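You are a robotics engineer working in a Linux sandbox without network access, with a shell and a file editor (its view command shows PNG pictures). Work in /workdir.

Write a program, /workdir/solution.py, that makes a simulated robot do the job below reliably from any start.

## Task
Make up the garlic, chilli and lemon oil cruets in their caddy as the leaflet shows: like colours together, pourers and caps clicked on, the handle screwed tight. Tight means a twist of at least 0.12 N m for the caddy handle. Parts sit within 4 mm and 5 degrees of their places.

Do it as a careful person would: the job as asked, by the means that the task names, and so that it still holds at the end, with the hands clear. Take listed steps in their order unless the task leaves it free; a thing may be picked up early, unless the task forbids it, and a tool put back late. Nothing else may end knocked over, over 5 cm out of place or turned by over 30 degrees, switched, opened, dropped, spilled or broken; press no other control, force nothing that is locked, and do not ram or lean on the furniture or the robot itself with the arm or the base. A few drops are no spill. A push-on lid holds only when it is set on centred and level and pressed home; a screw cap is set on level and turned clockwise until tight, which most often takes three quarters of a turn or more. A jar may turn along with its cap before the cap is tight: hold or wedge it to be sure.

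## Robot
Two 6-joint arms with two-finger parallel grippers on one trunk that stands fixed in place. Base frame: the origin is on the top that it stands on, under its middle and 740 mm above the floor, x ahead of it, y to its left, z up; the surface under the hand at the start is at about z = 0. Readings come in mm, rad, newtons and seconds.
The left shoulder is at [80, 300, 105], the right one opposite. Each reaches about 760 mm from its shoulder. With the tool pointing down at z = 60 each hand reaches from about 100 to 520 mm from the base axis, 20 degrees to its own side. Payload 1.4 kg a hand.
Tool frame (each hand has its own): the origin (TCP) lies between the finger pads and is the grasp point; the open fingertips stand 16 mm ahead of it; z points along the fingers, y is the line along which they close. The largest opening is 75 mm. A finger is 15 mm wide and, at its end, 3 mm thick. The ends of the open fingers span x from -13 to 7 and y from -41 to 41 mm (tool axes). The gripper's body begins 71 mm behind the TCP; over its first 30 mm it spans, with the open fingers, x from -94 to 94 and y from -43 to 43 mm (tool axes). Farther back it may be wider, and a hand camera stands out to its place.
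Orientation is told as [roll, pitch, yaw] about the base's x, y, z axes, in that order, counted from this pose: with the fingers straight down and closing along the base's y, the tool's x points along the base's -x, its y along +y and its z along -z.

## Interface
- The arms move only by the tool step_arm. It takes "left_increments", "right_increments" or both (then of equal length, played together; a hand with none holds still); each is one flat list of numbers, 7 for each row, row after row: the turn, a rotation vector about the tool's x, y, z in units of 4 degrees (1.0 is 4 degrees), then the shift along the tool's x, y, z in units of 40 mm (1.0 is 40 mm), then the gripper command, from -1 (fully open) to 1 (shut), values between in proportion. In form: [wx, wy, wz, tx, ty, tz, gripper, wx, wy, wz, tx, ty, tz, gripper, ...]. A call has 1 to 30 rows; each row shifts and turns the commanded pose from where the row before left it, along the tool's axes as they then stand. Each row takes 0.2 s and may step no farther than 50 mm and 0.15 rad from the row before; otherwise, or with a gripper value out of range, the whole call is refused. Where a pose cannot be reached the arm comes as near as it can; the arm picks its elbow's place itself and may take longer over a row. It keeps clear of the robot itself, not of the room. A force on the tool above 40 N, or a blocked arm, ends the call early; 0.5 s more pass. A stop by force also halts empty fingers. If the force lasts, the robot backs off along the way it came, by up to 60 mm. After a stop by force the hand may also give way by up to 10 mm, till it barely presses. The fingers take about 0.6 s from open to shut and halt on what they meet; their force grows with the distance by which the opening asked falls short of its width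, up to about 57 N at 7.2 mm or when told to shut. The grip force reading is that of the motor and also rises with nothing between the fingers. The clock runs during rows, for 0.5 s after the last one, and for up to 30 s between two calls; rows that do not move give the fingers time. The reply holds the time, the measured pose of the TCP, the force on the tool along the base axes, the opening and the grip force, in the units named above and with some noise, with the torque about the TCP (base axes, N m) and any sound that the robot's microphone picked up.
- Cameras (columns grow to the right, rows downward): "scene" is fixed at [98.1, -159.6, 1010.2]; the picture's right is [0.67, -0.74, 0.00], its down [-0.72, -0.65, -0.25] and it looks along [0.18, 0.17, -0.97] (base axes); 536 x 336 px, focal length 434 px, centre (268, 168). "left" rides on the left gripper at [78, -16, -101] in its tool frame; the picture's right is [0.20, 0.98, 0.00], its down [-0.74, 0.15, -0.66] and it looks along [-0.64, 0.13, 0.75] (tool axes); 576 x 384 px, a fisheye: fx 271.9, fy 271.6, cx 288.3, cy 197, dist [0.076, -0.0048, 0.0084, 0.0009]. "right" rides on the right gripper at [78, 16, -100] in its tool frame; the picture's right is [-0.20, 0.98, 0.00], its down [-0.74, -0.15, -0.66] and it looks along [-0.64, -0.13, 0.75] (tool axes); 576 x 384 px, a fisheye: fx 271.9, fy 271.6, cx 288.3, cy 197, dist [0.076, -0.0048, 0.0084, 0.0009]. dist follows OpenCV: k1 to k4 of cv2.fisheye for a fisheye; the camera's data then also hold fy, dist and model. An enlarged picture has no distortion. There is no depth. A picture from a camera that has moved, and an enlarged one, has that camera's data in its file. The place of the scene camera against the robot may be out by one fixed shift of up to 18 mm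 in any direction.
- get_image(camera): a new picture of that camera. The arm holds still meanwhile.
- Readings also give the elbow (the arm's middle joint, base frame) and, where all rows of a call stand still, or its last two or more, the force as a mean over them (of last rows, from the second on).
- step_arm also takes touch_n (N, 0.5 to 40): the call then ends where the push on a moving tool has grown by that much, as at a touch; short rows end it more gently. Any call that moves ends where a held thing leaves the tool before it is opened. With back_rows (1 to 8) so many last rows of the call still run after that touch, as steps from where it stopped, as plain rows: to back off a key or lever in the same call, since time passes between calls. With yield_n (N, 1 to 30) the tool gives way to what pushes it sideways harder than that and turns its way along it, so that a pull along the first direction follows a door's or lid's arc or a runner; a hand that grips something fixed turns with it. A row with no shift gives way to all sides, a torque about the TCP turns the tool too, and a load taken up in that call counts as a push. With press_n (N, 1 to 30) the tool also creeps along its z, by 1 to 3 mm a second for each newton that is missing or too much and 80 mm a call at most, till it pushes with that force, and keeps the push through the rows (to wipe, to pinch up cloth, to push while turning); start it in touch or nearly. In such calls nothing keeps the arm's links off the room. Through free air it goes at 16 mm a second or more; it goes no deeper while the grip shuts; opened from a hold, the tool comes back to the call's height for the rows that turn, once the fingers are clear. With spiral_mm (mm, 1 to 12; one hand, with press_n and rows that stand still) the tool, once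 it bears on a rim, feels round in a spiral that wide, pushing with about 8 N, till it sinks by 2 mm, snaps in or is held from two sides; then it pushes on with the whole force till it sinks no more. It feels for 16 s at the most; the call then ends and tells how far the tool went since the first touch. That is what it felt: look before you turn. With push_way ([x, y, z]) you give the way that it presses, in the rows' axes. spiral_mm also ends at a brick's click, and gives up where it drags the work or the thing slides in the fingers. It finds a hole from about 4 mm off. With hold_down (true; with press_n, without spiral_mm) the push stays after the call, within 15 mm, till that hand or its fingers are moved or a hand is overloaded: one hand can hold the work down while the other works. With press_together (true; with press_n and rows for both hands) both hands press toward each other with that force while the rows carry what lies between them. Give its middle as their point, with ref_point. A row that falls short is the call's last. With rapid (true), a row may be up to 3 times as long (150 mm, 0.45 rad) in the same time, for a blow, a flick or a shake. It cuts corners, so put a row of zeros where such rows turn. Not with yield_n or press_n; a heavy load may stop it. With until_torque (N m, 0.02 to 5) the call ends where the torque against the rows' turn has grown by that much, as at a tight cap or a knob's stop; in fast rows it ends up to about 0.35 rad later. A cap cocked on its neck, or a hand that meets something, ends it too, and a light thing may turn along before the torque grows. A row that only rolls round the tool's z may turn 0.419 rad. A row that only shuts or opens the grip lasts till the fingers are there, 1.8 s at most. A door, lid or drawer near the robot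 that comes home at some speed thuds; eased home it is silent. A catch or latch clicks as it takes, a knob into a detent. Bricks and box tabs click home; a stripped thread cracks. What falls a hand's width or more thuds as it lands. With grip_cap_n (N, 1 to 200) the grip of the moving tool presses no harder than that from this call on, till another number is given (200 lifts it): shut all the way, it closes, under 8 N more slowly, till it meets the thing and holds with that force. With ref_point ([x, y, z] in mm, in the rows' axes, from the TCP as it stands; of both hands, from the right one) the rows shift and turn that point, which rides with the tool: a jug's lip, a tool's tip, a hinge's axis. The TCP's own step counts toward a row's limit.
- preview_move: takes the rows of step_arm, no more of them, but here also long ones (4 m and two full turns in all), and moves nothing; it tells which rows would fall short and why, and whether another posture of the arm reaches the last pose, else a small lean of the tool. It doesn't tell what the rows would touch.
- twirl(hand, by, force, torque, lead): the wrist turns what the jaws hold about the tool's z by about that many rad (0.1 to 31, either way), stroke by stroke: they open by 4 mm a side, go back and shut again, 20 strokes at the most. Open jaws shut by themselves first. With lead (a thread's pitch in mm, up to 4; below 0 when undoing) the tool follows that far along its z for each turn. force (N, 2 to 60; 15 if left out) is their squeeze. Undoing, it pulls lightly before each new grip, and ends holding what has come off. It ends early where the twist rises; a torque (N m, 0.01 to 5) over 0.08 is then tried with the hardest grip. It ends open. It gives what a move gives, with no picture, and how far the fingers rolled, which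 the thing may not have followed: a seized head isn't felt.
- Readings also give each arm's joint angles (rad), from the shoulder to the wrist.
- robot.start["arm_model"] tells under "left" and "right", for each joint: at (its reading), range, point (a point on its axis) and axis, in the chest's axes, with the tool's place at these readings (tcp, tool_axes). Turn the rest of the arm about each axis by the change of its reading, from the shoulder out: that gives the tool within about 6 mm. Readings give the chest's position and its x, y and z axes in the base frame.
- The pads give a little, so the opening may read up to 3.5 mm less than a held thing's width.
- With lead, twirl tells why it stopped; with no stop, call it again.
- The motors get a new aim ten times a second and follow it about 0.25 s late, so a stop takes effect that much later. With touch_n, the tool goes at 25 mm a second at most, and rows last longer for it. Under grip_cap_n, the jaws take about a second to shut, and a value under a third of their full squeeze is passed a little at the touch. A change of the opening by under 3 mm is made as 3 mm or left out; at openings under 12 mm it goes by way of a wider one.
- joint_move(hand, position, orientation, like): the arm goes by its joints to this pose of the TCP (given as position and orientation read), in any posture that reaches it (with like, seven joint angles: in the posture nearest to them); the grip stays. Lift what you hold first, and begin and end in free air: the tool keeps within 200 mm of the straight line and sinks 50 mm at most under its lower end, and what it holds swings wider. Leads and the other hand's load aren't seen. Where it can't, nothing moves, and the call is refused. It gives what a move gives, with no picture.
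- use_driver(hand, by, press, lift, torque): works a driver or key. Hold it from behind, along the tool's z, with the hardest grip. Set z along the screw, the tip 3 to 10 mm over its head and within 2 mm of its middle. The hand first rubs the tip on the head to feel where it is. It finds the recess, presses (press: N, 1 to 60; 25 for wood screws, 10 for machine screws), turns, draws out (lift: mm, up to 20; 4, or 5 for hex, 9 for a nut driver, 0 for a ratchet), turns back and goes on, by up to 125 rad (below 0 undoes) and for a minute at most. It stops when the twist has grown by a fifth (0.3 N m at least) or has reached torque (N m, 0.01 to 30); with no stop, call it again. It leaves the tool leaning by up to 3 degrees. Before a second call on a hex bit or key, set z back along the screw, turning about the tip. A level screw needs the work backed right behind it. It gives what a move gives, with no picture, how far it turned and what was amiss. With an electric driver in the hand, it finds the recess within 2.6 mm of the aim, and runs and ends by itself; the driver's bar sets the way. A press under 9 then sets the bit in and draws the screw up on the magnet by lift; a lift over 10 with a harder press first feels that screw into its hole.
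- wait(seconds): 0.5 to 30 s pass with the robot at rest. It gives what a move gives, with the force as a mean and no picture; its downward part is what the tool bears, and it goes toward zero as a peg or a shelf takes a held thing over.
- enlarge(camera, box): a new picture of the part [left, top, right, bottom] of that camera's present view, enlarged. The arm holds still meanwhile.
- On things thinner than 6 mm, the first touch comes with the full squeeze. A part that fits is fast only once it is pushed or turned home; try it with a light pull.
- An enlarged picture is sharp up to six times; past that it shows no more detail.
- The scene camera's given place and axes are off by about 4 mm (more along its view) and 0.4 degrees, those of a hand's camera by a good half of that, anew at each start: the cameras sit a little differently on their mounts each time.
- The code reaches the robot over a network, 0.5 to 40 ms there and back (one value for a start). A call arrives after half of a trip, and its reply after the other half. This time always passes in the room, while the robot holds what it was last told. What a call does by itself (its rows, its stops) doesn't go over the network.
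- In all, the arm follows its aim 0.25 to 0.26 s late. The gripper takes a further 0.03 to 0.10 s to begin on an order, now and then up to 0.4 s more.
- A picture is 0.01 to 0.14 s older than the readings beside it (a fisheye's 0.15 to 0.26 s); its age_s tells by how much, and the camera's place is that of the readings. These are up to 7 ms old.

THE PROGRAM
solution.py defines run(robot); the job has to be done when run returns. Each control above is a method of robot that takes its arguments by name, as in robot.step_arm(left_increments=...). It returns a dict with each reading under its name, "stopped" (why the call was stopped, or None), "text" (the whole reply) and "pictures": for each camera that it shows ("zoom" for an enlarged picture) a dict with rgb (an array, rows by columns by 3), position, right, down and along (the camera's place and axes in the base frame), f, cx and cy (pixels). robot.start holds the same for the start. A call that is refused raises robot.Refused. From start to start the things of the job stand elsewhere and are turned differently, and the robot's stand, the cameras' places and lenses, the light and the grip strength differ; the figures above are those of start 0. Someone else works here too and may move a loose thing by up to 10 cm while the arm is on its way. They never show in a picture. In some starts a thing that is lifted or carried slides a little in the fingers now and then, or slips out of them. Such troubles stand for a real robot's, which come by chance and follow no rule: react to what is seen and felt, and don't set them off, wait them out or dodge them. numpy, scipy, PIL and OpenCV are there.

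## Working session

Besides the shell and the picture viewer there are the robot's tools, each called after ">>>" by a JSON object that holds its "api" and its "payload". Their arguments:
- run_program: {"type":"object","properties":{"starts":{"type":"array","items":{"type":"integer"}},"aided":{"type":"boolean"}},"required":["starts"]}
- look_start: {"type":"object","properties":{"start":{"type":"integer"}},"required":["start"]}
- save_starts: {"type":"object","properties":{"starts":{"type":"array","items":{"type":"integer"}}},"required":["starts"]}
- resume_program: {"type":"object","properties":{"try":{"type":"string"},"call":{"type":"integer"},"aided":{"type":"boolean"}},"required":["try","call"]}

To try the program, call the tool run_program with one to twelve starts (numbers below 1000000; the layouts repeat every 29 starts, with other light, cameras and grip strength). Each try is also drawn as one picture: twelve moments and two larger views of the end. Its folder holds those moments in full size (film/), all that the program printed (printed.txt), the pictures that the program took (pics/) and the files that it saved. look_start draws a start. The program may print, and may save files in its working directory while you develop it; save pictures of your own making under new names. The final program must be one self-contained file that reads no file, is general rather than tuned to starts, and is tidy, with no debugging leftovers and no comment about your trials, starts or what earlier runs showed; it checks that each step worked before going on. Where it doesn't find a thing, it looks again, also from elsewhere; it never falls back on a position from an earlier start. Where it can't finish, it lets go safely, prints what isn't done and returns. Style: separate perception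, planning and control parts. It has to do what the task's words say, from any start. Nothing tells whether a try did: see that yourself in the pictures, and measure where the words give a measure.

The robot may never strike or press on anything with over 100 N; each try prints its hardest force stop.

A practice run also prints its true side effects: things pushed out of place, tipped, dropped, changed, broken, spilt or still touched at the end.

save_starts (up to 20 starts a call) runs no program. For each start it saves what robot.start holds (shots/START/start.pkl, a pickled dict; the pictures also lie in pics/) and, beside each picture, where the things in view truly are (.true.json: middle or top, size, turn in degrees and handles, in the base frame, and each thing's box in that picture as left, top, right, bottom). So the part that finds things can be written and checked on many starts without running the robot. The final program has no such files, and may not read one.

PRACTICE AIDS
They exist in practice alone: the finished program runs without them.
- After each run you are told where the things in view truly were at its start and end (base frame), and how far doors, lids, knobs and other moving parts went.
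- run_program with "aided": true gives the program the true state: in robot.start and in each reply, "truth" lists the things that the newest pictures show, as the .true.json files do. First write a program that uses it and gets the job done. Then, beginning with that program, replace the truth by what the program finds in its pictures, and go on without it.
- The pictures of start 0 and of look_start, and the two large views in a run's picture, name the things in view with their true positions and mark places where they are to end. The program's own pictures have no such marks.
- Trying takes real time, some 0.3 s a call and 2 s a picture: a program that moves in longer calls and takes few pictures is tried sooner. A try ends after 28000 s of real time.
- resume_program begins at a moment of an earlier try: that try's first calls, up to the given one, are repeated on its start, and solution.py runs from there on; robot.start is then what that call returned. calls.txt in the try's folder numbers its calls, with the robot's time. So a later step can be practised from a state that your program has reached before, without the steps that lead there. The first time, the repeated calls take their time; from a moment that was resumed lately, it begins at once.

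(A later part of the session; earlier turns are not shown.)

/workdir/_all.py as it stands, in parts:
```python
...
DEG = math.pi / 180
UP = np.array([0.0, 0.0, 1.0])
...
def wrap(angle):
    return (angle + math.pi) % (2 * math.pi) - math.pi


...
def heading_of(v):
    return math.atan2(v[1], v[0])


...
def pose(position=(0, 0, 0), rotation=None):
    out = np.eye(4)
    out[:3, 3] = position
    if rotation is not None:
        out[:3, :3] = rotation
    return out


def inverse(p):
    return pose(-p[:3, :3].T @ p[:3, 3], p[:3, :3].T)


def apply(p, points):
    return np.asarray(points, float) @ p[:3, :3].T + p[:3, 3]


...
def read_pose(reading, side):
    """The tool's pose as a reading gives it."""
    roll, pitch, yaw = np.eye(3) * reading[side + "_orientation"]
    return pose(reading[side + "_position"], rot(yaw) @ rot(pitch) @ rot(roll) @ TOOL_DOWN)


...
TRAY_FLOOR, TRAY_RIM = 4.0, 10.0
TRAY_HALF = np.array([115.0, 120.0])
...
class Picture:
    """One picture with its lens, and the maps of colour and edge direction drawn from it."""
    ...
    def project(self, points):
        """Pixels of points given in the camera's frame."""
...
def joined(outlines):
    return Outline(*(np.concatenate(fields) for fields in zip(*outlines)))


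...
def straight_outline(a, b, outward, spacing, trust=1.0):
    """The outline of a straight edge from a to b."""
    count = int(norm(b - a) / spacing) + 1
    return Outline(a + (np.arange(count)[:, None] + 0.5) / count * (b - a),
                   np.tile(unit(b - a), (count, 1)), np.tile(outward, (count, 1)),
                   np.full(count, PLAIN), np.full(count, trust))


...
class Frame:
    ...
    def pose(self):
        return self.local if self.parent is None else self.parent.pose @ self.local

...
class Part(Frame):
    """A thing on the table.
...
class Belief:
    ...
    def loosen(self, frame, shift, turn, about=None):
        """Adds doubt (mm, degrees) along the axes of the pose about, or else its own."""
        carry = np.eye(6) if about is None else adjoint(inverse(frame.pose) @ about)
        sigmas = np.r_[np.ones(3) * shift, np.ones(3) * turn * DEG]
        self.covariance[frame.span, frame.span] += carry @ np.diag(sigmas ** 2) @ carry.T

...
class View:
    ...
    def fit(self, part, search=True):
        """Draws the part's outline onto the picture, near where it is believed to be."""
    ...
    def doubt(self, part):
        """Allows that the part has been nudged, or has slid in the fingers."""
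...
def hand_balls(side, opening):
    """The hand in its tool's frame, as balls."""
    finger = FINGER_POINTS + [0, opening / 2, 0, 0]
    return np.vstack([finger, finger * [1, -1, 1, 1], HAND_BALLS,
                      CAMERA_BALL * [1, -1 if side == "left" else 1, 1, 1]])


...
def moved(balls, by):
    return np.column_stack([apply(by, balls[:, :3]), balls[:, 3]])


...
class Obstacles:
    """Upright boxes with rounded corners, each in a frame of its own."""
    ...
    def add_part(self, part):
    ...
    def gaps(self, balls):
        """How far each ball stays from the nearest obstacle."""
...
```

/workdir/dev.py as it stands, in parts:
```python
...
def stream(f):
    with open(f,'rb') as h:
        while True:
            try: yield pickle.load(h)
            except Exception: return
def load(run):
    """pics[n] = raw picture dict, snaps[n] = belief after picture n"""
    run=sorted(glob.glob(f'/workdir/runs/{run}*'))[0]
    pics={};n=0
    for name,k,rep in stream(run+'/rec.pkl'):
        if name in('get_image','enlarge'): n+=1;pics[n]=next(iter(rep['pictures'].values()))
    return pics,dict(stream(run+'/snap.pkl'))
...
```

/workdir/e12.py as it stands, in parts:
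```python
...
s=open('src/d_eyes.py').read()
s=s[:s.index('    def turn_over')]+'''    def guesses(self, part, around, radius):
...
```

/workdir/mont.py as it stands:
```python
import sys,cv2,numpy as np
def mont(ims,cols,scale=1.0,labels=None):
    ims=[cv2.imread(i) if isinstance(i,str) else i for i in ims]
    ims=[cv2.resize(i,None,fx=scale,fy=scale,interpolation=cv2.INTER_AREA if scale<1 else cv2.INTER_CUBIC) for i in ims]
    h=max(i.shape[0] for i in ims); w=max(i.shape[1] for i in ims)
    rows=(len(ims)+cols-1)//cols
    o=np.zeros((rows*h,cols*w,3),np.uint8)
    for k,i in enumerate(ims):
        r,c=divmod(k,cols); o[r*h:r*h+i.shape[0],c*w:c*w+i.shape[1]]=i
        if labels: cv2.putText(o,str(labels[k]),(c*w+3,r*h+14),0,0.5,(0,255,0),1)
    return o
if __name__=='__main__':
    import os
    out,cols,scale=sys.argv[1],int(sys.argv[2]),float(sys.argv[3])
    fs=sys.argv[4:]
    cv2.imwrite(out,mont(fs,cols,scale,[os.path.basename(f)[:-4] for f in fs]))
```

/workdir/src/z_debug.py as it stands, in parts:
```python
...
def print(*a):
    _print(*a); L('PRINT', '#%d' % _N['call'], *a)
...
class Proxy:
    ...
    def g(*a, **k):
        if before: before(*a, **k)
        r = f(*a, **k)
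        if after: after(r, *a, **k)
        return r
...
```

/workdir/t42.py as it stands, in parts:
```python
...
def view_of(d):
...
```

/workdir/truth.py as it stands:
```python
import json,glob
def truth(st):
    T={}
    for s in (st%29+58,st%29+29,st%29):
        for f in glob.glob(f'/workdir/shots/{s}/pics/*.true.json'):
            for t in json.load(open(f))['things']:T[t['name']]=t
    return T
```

View /workdir/m.png

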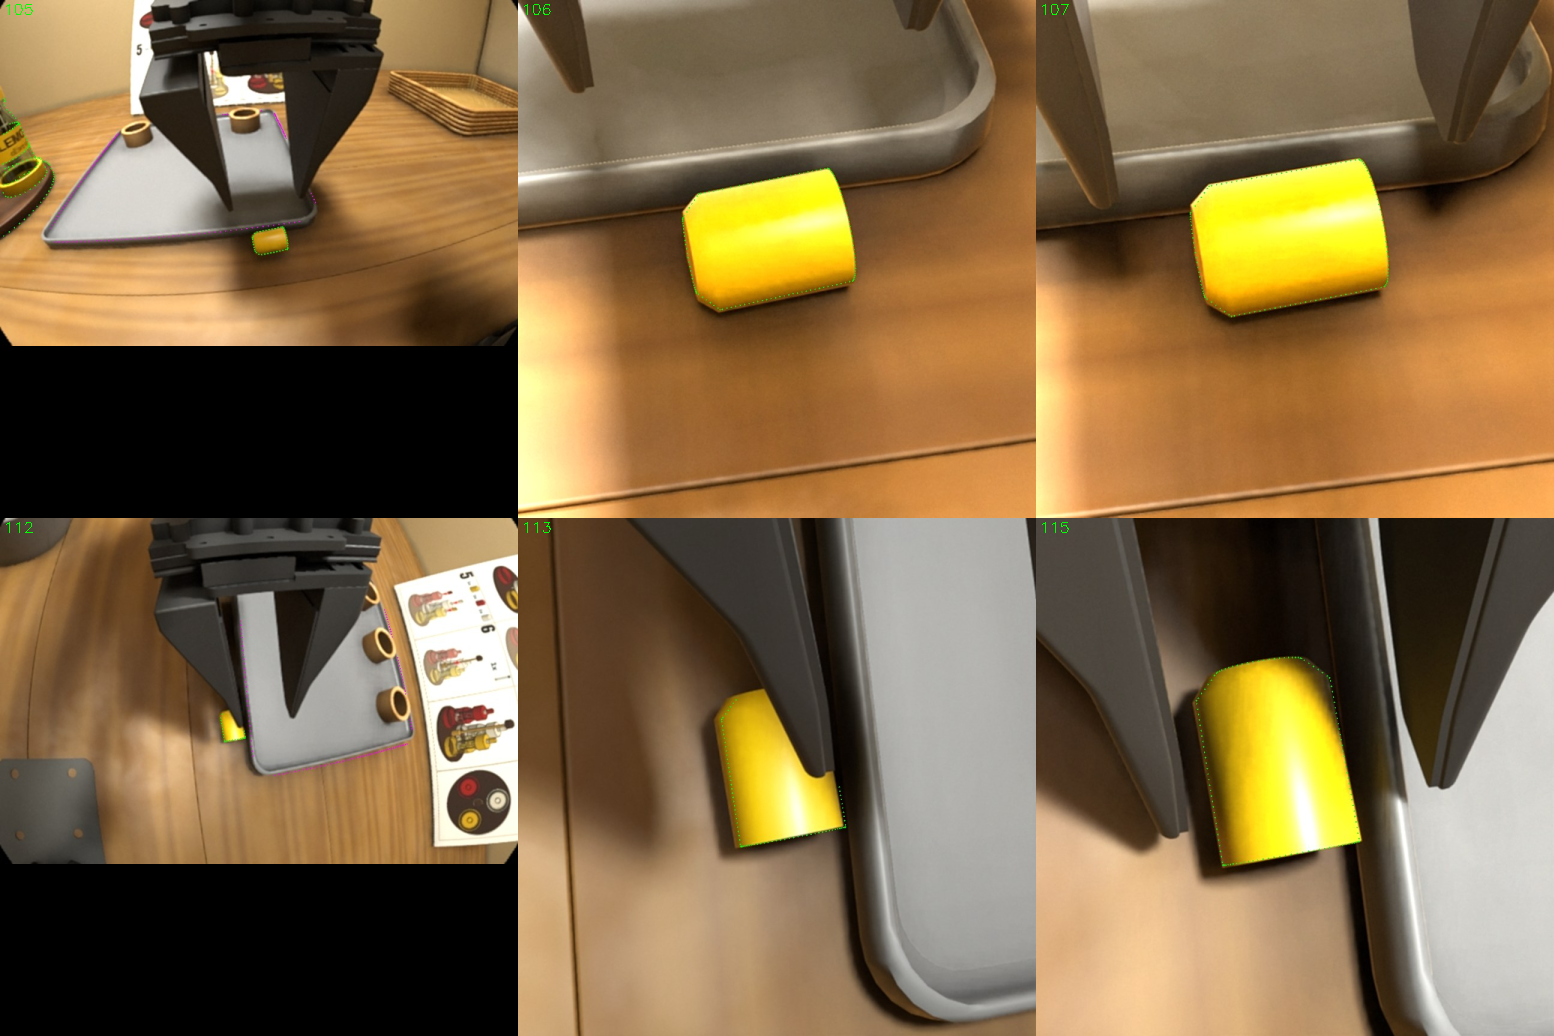

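```bash
cd /workdir; cat t26.py; python3 - <<'E'
exec(open('/workdir/dev.py').read())
n=0
for name,k,rep in stream('runs/030_start212/rec.pkl'):
    if name=='start': continue
    n+=1
    if n in(418,420,421): print(n,rep['text'][:1300],'\n')
    if n==420: print(np.array(k['right_increments']).reshape(-1,7))
    if n>421: break
E
```

```text
# nearest hand points to the tray/table at a call: t26.py run statecall call
exec(open('dev.py').read())
run=sys.argv[1];call=int(sys.argv[2]);import re
sc=max(c for c in(int(re.search(r'_(\d+)\.pkl',f)[1]) for f in glob.glob(f'runs/{run}/state_*.pkl')) if c<=call)
J=job_at(run,sc);B=J.belief
for i,(n,k,r) in enumerate(stream(f'runs/{run}/rec.pkl')):
    if i==call: break
side='left' if 'left_increments' in k else 'right';t=B.tools[side];t.set_reading(read_pose(r,side))
print('tool',t.pose[:3,3],'z axis',t.pose[:3,2],'x axis',t.pose[:3,0],'tray',B.tray.pose[:3,3],'F',r[side+'_ft_force'],'M',r[side+'_torque'])
hb=hand_balls(side,r[side+'_width']);W=moved(hb,t.pose)
Obstacles.BRUSH=0
for nm,o in [('rim',B.tray),*[(p.name,p) for p in B.found_parts() if p.kind!='tray' and norm(p.middle-t.pose[:3,3])<200]]:
    O=Obstacles();O.add_part(o);g=O.gaps(W);j=g.argmin();print(nm,'%.1f'%g[j],hb[j],W[j].round())
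j=np.argsort(W[:,2]-W[:,3])[:6];print(np.column_stack([hb[j],W[j,:2],W[j,2]-W[j,3]]).round(1))
418 t: 596.8
left_position: [236.2, 386.0, 305.0]
left_orientation: [0.023, -0.896, 0.429]
left_ft_force: [0.0, 0.0, -0.7]
left_torque: [0.01, 0.0, 0.02]
left_width: 28.3
left_gripper_force: 0.0
left_joint angles: [-0.442, -0.668, 0.0, 1.7, 1.213, 1.585, -0.007]
left_elbow: [-69.9, 239.0, 311.9]
right_position: [188.2, -176.9, 43.6]
right_orientation: [0.061, -0.293, 0.068]
right_ft_force: [-0.2, 0.7, -0.1]
right_torque: [0.03, 0.02, -0.03]
right_width: 37.8
right_gripper_force: 0.0
right_joint angles: [0.744, -0.468, 0.0, 2.496, 0.845, 1.705, 0.649]
right_elbow: [-12.9, -366.9, 340.9]
right joints allow a turn about the tool's z of: [1.396, -0.524]
chest position: [-0.1, -0.1, 105.1]
chest axes: [[1.0, 0.0, 0.0], [0.0, 1.0, 0.0], [0.0, 0.0, 1.0]] 

420 t: 598.7
left_position: [236.2, 386.0, 304.9]
left_orientation: [0.023, -0.896, 0.429]
left_ft_force: [0.1, -0.8, 0.4]
left_torque: [0.0, -0.04, -0.04]
left_width: 28.3
left_gripper_force: 0.1
left_joint angles: [-0.44, -0.668, 0.0, 1.7, 1.213, 1.585, -0.007]
left_elbow: [-69.9, 239.0, 311.9]
right_position: [188.6, -178.4, 26.4]
right_orientation: [0.054, -0.283, 0.064]
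right_ft_force: [-0.3, -0.1, 0.0]
right_torque: [-0.01, 0.01, -0.01]
right_width: 37.8
right_gripper_force: 0.1
right_joint angles: [0.731, -0.438, 0.0, 2.548, 0.773, 1.7, 0.642]
right_elbow: [-8.0, -361.0, 344.0]
right joints allow a turn about the tool's z of: [1.396, -0.524]
chest position: [-0.1, -0.1, 105.1]
chest axes: [[1.0, 0.0, 0.0], [0.0, 1.0, 0.0], [0.0, 0.0, 1.0]]
stopped in row 3 (right hand): the force on the tool changed by as much as was asked; the commanded pose now lies on the row's line, as far along as the tool got 

[[ 0.04  0.04  0.04  0.07 -0.02  0.24 -0.01]
 [ 0.04  0.04  0.04  0.07 -0.02  0.24 -0.01]
 [ 0.    0.    0.    0.    0.    0.   -0.01]]
421 t: 600.3
left_position: [236.2, 386.0, 304.9]
left_orientation: [0.023, -0.896, 0.429]
left_ft_force: [0.1, 0.6, 0.6]
left_torque: [0.01, -0.02, -0.01]
left_width: 28.3
left_gripper_force: 0.0
left_joint angles: [-0.44, -0.668, 0.0, 1.7, 1.213, 1.585, -0.007]
left_elbow: [-69.9, 239.0, 311.9]
right_position: [188.3, -179.4, 66.9]
right_orientation: [0.054, -0.281, 0.066]
right_ft_force: [0.7, -0.2, 0.0]
right_torque: [0.0, 0.0, 0.01]
right_width: 37.8
right_gripper_force: 0.1
right_joint angles: [0.728, -0.478, 0.0, 2.407, 0.958, 1.7, 0.639]
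right_elbow: [-16.1, -367.9, 339.1]
right joints allow a turn about the tool's z of: [1.396, -0.698]
chest position: [-0.1, -0.1, 105.1]
chest axes: [[1.0, 0.0, 0.0], [0.0, 1.0, 0.0], [0.0, 0.0, 1.0]] 
```

```bash
cd /workdir && python3 - <<'E'
exec(open('/workdir/dev.py').read())
for run,call,npic in(('030_start212',420,107),):
    pics,snaps=load(run); s=snaps[npic]
    for i,(n,k,r) in enumerate(stream(f'runs/{run}/rec.pkl')):
        if i==call: break
    tool=s['tool']@inverse(s['reading'])@read_pose(r,'right')
    print('tool',tool[:3,3],'z',tool[:3,2],'cap',apply(s['parts']['yellow cap'],UP*11))
    hb=hand_balls('right',r['right_width']);W=moved(hb,tool)
    j=np.argsort(W[:,2]-W[:,3])[:4];print(np.column_stack([hb[j],W[j,:2],W[j,2]-W[j,3]]).round(1))
    p=Part('tray');p.local=s['parts']['tray'];O=Obstacles();O.add_part(p);g=O.gaps(W);j=g.argmin();print('rim',g[j],hb[j],W[j],p.local[:3,3])
E
grep -n "tray" runs/030_start212/log.txt | awk -F' ' '{print $1,$3,$4,$7,$0}' | sed -E 's/ +/ /g' | cut -c1-20,60-170 | tail -n +1 | awk 'NR%3==0' | head -40; python3 -c "
from truth import truth
T=truth(9); print(T['pourer tray'],T['yellow spout cap'])"
```

```text
tool [ 184.09 -188.5    22.98] z [ 0.25  0.02 -0.97] cap [ 188.26 -185.9     8.07]
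[[   6.5   21.9   16.     0.   179.8 -167.     5.8]
 [   6.5   18.9   16.     0.   180.1 -170.     5.8]
 [   6.5  -18.9   16.     0.   183.7 -207.6    5.9]
 [   6.5  -21.9   16.     0.   184.  -210.6    5.9]]
rim 5.145742323658461 [ -8.  -21.9  16.    0. ] [ 197.93 -209.22    9.61    0.  ] [ 316.   -107.47   -0.26]
251: seen m0.76 v0.5.6; d [0.12 0.17 0.02] at [ 318.5 -107.8 5.1] lean 0.1 
329: hidden m0.24 v05 b0.8; d [0. 0. 0.] at [ 317.8 -107.5 4.9] lean 0.0 
411: seen m0.78 v0.2.5; d [-0. 0.01 -0.02] at [ 316.2 -108. 4.8] lean 0.0 
443: seen m0.84 v0.6.3; d [-0.05 0.02 0.02] at [ 316. -108. 4.9] lean 0.1 
497: hidden m0.42 v09 b0.6; d [0. 0. 0.] at [ 316. -107.9 4.9] lean 0.1 
585: seen m0.74 v0.7.3; d [-0.04 0.02 0. ] at [ 315.9 -107.7 4.8] lean 0.1 
690: seen m0.64 v0.6.3; d [ 0.01 0.05 -0.01] at [ 315.6 -107.8 4.8] lean 0.1 
712: hidden m0.28 v09 b0.5; d [0. 0. 0.] at [ 316.4 -107.2 4.8] lean 0.1 
803: hidden m0.30 v07 b0.7; d [0. 0. 0.] at [ 316.2 -107.5 4.7] lean 0.1 
900: seen m0.78 v0.7.3; d [-0.03 0.01 0. ] at [ 316.2 -107.4 4.7] lean 0.1 
1023: missing m0.33 v0.64 b0.4; d [0. 0. 0.] at [ 316.2 -107.4 4.7] lean 0.1 
1072: seen m0.52 v0.b0.4; d [0.02 0.02 0.05] at [ 316.7 -107.1 4.8] lean 0.2 
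1117: missing m0.15 v0.49 b0.8; d [0. 0. 0.] at [ 316.2 -107.3 4.8] lean 0.2 
1212: missing m0.20 v0.49 b0.8; d [0. 0. 0.] at [ 316.1 -107.6 4.8] lean 0.2 
1277: missing m0.48 v0.58 b1.0; d [0. 0. 0.] at [ 315.9 -107.7 4.8] lean 0.2 
1349: missing m0.15 v0.67 b0.8; d [0. 0. 0.] at [ 315.8 -107.6 4.7] lean 0.2 
1399: missing m0.26 v0.57 b0.6; d [0. 0. 0.] at [ 315.9 -107.4 4.8] lean 0.2 
1444: missing m0.21 v0.53 b0.6; d [0. 0. 0.] at [ 315.9 -107.6 4.8] lean 0.2 
1488: missing m0.21 v0.60 b1.0; d [0. 0. 0.] at [ 315.9 -107.6 4.8] lean 0.2 
1537: missing m0.22 v0.56 b1.0; d [0. 0. 0.] at [ 315.9 -107.6 4.8] lean 0.2 
1648: missing m0.09 v0.54 b0.8; d [0. 0. 0.] at [ 315.9 -107.5 4.8] lean 0.2 
1734: missing m0.27 v0.63 b1.1; d [0. 0. 0.] at [ 315.8 -107.6 4.8] lean 0.2 
1745: hidden m0.23 v.19 b1.5; d [0. 0. 0.] at [ 315.8 -107.6 4.8] lean 0.2 Traceback (most recent call last):
  File "<string>", line 3, in <module>
    T=truth(9); print(T['pourer tray'],T['yellow spout cap'])
                      ~^^^^^^^^^^^^^^^
KeyError: 'pourer tray'
```

```bash
cd /workdir; cat > t46.py <<'E'
from dev import *
# tray cross-section lines on pictures: run pics...
run=sys.argv[1]; pics,snaps=load(run); ims=[]
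for n in map(int,sys.argv[2:]):
    s=snaps[n]; P=Picture(pics[n],s['wood']); sp=inverse(s['camera'])@s['parts']['tray']; rgb=pics[n]['rgb']; k=760/rgb.shape[1]
    im=cv2.resize(np.clip(rgb[...,::-1]*min(2.5,110/rgb[...,1].mean()),0,255).astype(np.uint8),None,fx=k,fy=k,interpolation=cv2.INTER_CUBIC)
    for (dr,z),col in(((0,0),(0,0,255)),((0,8.8),(0,255,0)),((-4,10),(255,128,0))):
        for o in map(level,np.arange(4)*np.pi/2):
            mid=o*[*TRAY_HALF+dr,0]+UP*z; half=np.cross(UP,o)*[*TRAY_HALF-10,0]
            seen=apply(sp,mid+np.linspace(-1,1,70)[:,None]*half); seen=seen[seen[:,2]>10]
            for u in (P.project(seen)+.5)*k:
                if abs(u).max()<3000: cv2.circle(im,tuple(int(x) for x in np.round(u*4-2)),5,col,-1,shift=2)
    im=im[::-1,::-1].copy(); im=cv2.copyMakeBorder(im,0,760-im.shape[0],0,0,0)[:520]; cv2.putText(im,str(n),(3,14),0,.5,(255,255,255)); ims.append(im)
while len(ims)%2: ims.append(ims[0]*0)
cv2.imwrite('m.png',np.vstack([np.hstack(ims[i:i+2]) for i in range(0,len(ims),2)]))
E
python3 t46.py 030_start212 105 107 112 113
```

```text
(no output)
```

View /workdir/m.png

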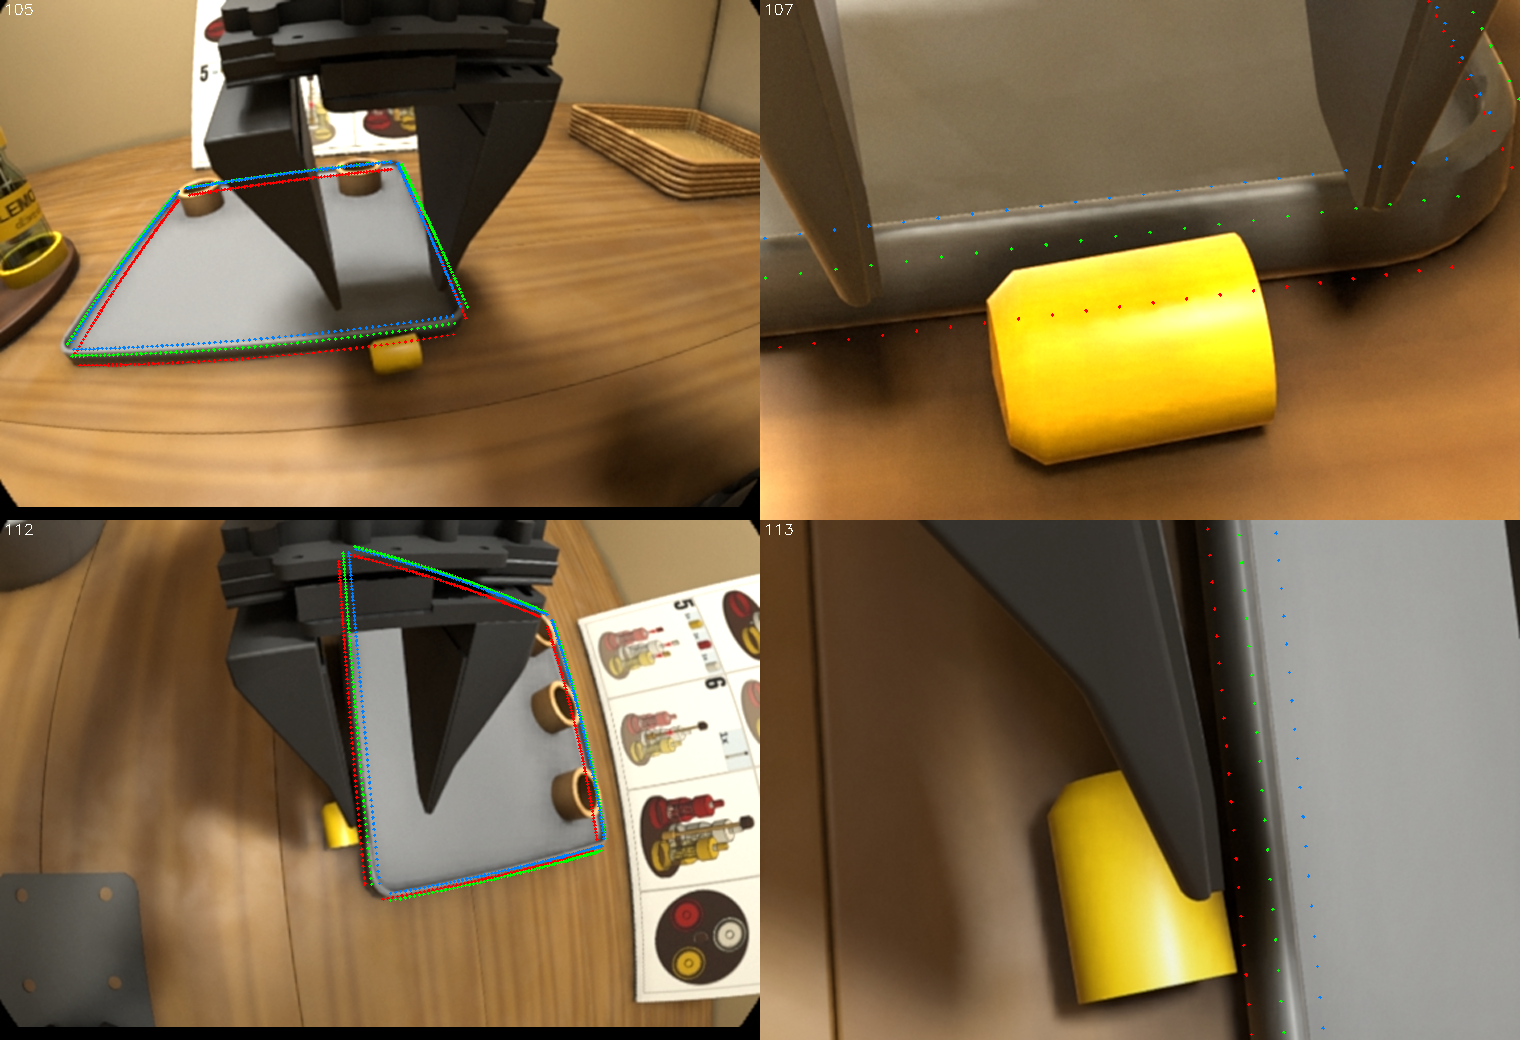

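```bash
cd /workdir && grep -h -E "^#(48[3-9]|49[0-7]) step" runs/028_start118/log.txt | cut -c1-160; python3 t26.py 028_start118 488 2>&1 | tail -12; grep -h "touch_n.*stopped" runs/028_start118/log.txt | grep -o "stopped in row [0-9]" | sort | uniq -c; echo; grep -h -B3 "touch_n" runs/030_start2{05,10,26,17}/log.txt | grep " step " | awk '{print}' | grep -B1 touch_n | sed -E 's/.*step (.) n=([0-9]+).*p=\[([^]]*)\] F=\[([^]]*)\].*(touch_n)?.*/\1 \3 | \4/' | awk '/^--/{next} {z=$4; if(NR>1 && p) {printf "%s:%.1f ", $1, p-z; p=0} else p=z}' | fold -w 200
```

```text
#485 step r n=2 t=730.9 p=[169.1, -234.1, 65.9] F=[0.1, 0.8, -0.2] M=[0.02, 0.04, -0.02] w=32.3   stops so far: 2, the hardest at 42 N
#486 step r n=3 t=732.0 p=[167.6, -233.6, 42.7] F=[0.6, -0.1, 0.4] M=[0.04, 0.03, 0.02] w=32.3   stops so far: 2, the hardest at 42 N
#488 step r n=3 t=734.0 p=[166.8, -233.1, 29.8] F=[0.5, 0.4, -0.9] M=[0.02, 0.04, -0.01] w=32.3 {'touch_n': 12} stopped in row 3 (right hand): the force on the 
#489 step r n=4 t=735.3 p=[168.1, -233.2, 63.5] F=[-0.4, 0.2, -0.4] M=[-0.02, 0.03, -0.01] w=32.3   stops so far: 2, the hardest at 42 N
#490 step r n=7 t=767.2 p=[213.2, -246.5, 137.8] F=[0.7, 0.6, -0.3] M=[-0.05, -0.04, -0.03] w=74.6   stops so far: 2, the hardest at 42 N
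#492 step r n=7 t=769.5 p=[169.7, -234.3, 68.8] F=[0.3, 0.0, 0.5] M=[0.02, 0.01, -0.01] w=32.0   stops so far: 2, the hardest at 42 N
#495 step r n=4 t=771.2 p=[168.0, -233.9, 41.5] F=[-0.2, 0.5, 0.8] M=[0.0, 0.04, 0.02] w=32.0   stops so far: 2, the hardest at 42 N
#497 step r n=3 t=773.0 p=[166.7, -233.4, 29.8] F=[0.0, -0.3, 0.1] M=[0.02, 0.02, 0.02] w=32.0 {'touch_n': 12} stopped in row 3 (right hand): the force on the t
tool [ 173.61 -231.55   33.68] z axis [-0.25  0.44 -0.86] x axis [-0.39  0.77  0.51] tray [ 270.3  -151.26   -0.05] F [0.5, 0.4, -0.9] M [0.02, 0.04, -0.01]
rim 5.6 [ -8.   -16.15  16.     0.  ] [ 158. -238.   16.    0.]
white infuser stand 78.3 [-60.  52. -72.  13.] [ 261. -286.   64.   13.]
yellow cap 7.0 [-8.   16.15 16.    0.  ] [ 187. -223.   16.    0.]
yellow infuser stand 123.7 [-20.  52. -72.  13.] [ 245. -255.   85.   13.]
[[  -8.    19.2   16.     0.   189.8 -221.8   15.5]
 [  -8.    16.2   16.     0.   187.1 -223.2   15.5]
 [  -8.   -16.2   16.     0.   158.4 -238.    16.1]
 [  -8.   -19.2   16.     0.   155.8 -239.4   16.2]
 [ -12.5   19.8   11.     0.   193.4 -227.2   17.5]
 [ -12.5   16.2   11.     0.   190.1 -228.9   17.6]]
     38 stopped in row 3

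l:21.8 l:17.1 l:19.8 r:20.2 r:-6.8 r:-2.0 l:16.4 l:-26.1 l:-16.0 l:-20.9 r:6.9 l:-6.1 l:18.3 l:141.2 l:-1.1 l:22.7 l:19.5 l:-34.0 r:16.3 r:23.7 r:20.9 r:-3.2 l:-37.4 r:17.5 l:-27.8 l:-203.3 l:-15.4 l:
17.0 l:17.4 l:21.4 r:19.1 r:2.9 r:21.9 r:-22.6 r:-19.2 r:-18.8 r:4.8 r:-3.8 l:-191.6 r:-56.2 l:143.0 l:-21.3 l:-22.1 r:-54.8 l:-25.5 r:7.7 l:14.7 r:19.4 l:22.1 l:19.9 l:20.9 r:-0.5 
```

```bash
cd /workdir && for d in runs/028* runs/030*; do grep -h -A1 "== close_on" $d/log.txt | grep -v "^--" | paste - - | sed -E "s/.*'', '([a-z ]*)'.* w=([0-9.]+).*/\1 \2/" | awk '{print $(NF-1), $NF}'; done | sort | awk '{a[$1]=a[$1]" "$2} END{for(k in a) print k,a[k]}' | python3 -c "
import sys,collections
for l in sys.stdin:
    k,*v=l.split(); print(k,sorted(collections.Counter(round(float(x)*2)/2 for x in v).items()))"
cat > t47.py <<'E'
exec(open('t42.py').read().split("if __name__")[0])
def new_outline(eye,zf,df):
    pieces = []
    for outward in map(level, np.arange(4) * math.pi / 2):
        middle = outward * [*TRAY_HALF - 0.3, 0] + UP * (TRAY_RIM - 1.2); o=outward
        if (eye-middle)@outward>0: middle=outward * [*TRAY_HALF +df, 0]+UP*zf
        half = np.cross(UP, outward) * [*TRAY_HALF - 16, 0]
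        pieces.append(straight_outline(middle - half, middle + half, outward, 4, 0.03))
    return joined(pieces)
_own=own_outline
res={}
for run in('030_start205','030_start210','030_start226','030_start217','030_start207'):
    pics,snaps=load(run)
    for n,s in snaps.items():
        if 'tray' not in s['parts'] or pics[n].get('model')!='fisheye': continue
        v,tray=view_of(dict(run=run,snap=s,pic=pics[n],name='tray')); v.belief.loosen(tray,(1.5,1.5,0.7),(0.1,0.1,0.5))
        for key in(None,(0,0),(1,-0.5),(2,-0.5),(0,-2)):
            own_outline=_own if key is None else (lambda k,c,eye,sp,pieces=None: new_outline(eye,*key))
            f=v.fit(tray)
            if f and f.share>0.3: res.setdefault(key,[]).append((f.fit.matched,f.fit.surprise))
for k,r in res.items(): print(k,len(r),np.percentile(r,[10,30,50,70,90],axis=0).T.ravel())
E
python3 t47.py
```

```text
cap [(13.5, 1), (14.0, 15), (14.5, 18), (15.0, 3), (17.0, 1), (17.5, 3), (18.0, 2), (21.0, 1)]
infuser [(23.0, 7), (23.5, 22)]
cruet [(50.0, 5), (50.5, 6), (51.0, 13), (51.5, 8)]
pourer [(45.5, 8), (46.0, 19)]
handle [(26.0, 2), (26.5, 46), (27.0, 43)]
None 140 [0.43 0.84 0.93 0.95 0.97 0.02 0.09 0.17 0.3  0.87]
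(0, 0) 140 [0.43 0.84 0.93 0.95 0.97 0.02 0.09 0.17 0.3  0.87]
(1, -0.5) 140 [0.43 0.84 0.93 0.95 0.97 0.02 0.09 0.17 0.3  0.87]
(2, -0.5) 140 [0.43 0.84 0.93 0.95 0.97 0.02 0.09 0.17 0.3  0.87]
(0, -2) 140 [0.43 0.84 0.93 0.95 0.97 0.02 0.09 0.17 0.3  0.87]
```

```bash
cd /workdir && sed -i 's/^            own_outline=_own/            sys.modules["dev"].own_outline=_own/' t47.py && python3 t47.py
```

```text
None 140 [0.43 0.84 0.93 0.95 0.97 0.02 0.09 0.17 0.3  0.87]
(0, 0) 141 [0.43 0.79 0.87 0.93 0.96 0.03 0.11 0.18 0.32 0.98]
(1, -0.5) 139 [0.42 0.78 0.86 0.92 0.96 0.04 0.13 0.24 0.39 1.2 ]
(2, -0.5) 139 [0.42 0.73 0.82 0.89 0.96 0.03 0.12 0.25 0.42 0.95]
(0, -2) 139 [0.44 0.76 0.85 0.91 0.96 0.03 0.11 0.2  0.33 0.81]
```

```bash
cd /workdir && cat > t48.py <<'E'
exec(open('t42.py').read().split("if __name__")[0])
for run in('030_start205','030_start210','030_start226','030_start217','030_start207','030_start212','028_start130','028_start141'):
    pics,snaps=load(run); out=[]
    for n,s in snaps.items():
        if 'tray' not in s['parts'] or pics[n].get('model')!='fisheye' or n>150: continue
        v,tray=view_of(dict(run=run,snap=s,pic=pics[n],name='tray')); v.belief.loosen(tray,(.4,.4,.3),(0.1,0.1,0.2))
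        f=v.fit(tray)
        if not f or f.merit>0.7: continue
        v.doubt(tray); g=v.fit(tray)
        if g and g.share>0.3:
            w=v.tool.camera.pose@g.fit.pose
            out.append('%d:%.2f>%.2f v%.1f (%.0f %.0f %.1f)'%(n,f.merit,g.merit,g.share,*(w[:2,3]-tray.pose[:2,3]),wrap(heading_of(w[:3,0])-heading_of(tray.pose[:3,0]))/DEG))
    print(run,' | '.join(out))
E
python3 t48.py
```

```text
030_start205 37:0.42>0.94 v0.3 (-1 4 -0.5) | 64:0.70>0.95 v0.4 (-7 2 -0.3) | 84:0.57>0.79 v0.7 (1 7 -0.2) | 116:0.62>0.85 v0.4 (1 0 0.8) | 120:0.44>0.85 v0.5 (-1 3 2.5) | 122:0.43>0.81 v0.5 (-2 2 3.4) | 125:0.42>0.93 v0.8 (-7 -3 3.0) | 126:0.41>0.69 v0.4 (-2 5 2.1) | 127:0.32>0.91 v0.8 (-7 5 2.8) | 128:0.21>0.89 v0.6 (-7 6 2.5) | 129:0.23>0.65 v0.6 (-8 8 1.9) | 133:0.56>0.79 v0.5 (-1 6 1.8) | 135:0.36>0.97 v1.0 (-7 4 2.8) | 136:0.31>0.97 v0.8 (-7 3 2.7) | 137:0.40>0.57 v0.6 (-7 2 1.2) | 141:0.40>0.96 v0.9 (-10 4 2.6) | 149:0.45>0.78 v0.7 (-6 2 2.4)
030_start210 63:0.68>0.89 v0.6 (1 2 -0.3) | 71:0.57>0.86 v0.5 (0 1 0.0) | 103:0.60>0.86 v0.8 (2 4 0.0) | 107:0.41>0.96 v0.6 (1 7 -2.2) | 109:0.35>0.96 v0.6 (0 6 -1.2) | 113:0.42>0.93 v0.4 (0 7 -3.2) | 115:0.48>0.80 v0.7 (1 5 -1.6) | 119:0.48>0.97 v0.6 (0 4 -2.4) | 127:0.43>0.95 v0.8 (1 5 -2.2) | 128:0.42>0.86 v0.7 (2 6 -2.2) | 130:0.36>0.95 v0.4 (3 7 -2.1) | 136:0.62>0.94 v0.6 (1 3 -1.9)
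030_start226 81:0.66>0.88 v0.7 (2 -1 -0.2) | 124:0.70>0.89 v0.9 (-1 1 -0.3)
030_start217 
030_start207 34:0.62>0.92 v0.5 (0 1 -0.5) | 104:0.59>0.81 v0.3 (1 -1 0.4) | 120:0.69>0.94 v0.5 (6 -3 0.8) | 122:0.59>0.92 v0.7 (5 2 0.7) | 145:0.64>0.92 v0.5 (4 -0 0.7)
030_start212 40:0.61>0.96 v0.6 (-1 2 -0.3) | 71:0.70>0.92 v0.7 (2 2 -0.5) | 73:0.55>0.85 v0.5 (-1 1 -0.3) | 112:0.31>0.86 v0.5 (-2 5 1.0) | 116:0.16>0.80 v0.5 (-4 4 1.2) | 120:0.20>0.59 v0.5 (-4 5 0.7) | 124:0.21>0.51 v0.5 (-4 7 1.2) | 128:0.21>0.30 v0.5 (-0 2 -2.2) | 131:0.45>0.95 v0.8 (-4 -3 0.8) | 132:0.60>0.92 v0.5 (-1 -1 1.3) | 136:0.38>0.73 v0.5 (-6 1 0.6) | 140:0.17>0.19 v0.7 (1 1 -0.4) | 142:0.09>0.11 v0.9 (1 -0 -0.1) | 143:0.15>0.16 v0.7 (0 0 -0.4) | 144:0.11>0.14 v0.8 (1 -0 0.2) | 145:0.11>0.11 v0.6 (-0 0 -0.1) | 148:0.26>0.31 v0.6 (0 1 -0.1)
028_start130 33:0.65>0.97 v0.3 (-0 2 -0.1) | 54:0.69>0.89 v0.3 (-0 2 -0.0) | 70:0.66>0.66 v0.5 (1 1 0.6) | 92:0.67>0.87 v0.8 (-0 1 -0.2) | 125:0.66>0.87 v0.8 (1 1 -0.1)
028_start141 46:0.60>0.91 v0.3 (-2 2 -0.6) | 58:0.60>0.87 v0.3 (-2 -2 -0.7) | 78:0.70>0.74 v0.5 (1 0 -0.5) | 83:0.59>0.76 v0.5 (-0 2 0.3) | 121:0.25>0.98 v0.5 (-5 4 -0.3) | 122:0.56>0.86 v0.6 (4 0 -0.5) | 128:0.52>0.92 v0.7 (2 1 0.6) | 134:0.61>0.98 v0.7 (-5 -1 1.1) | 135:0.38>0.95 v0.4 (-3 -2 1.3) | 139:0.67>0.98 v0.8 (-4 -1 1.0)
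```

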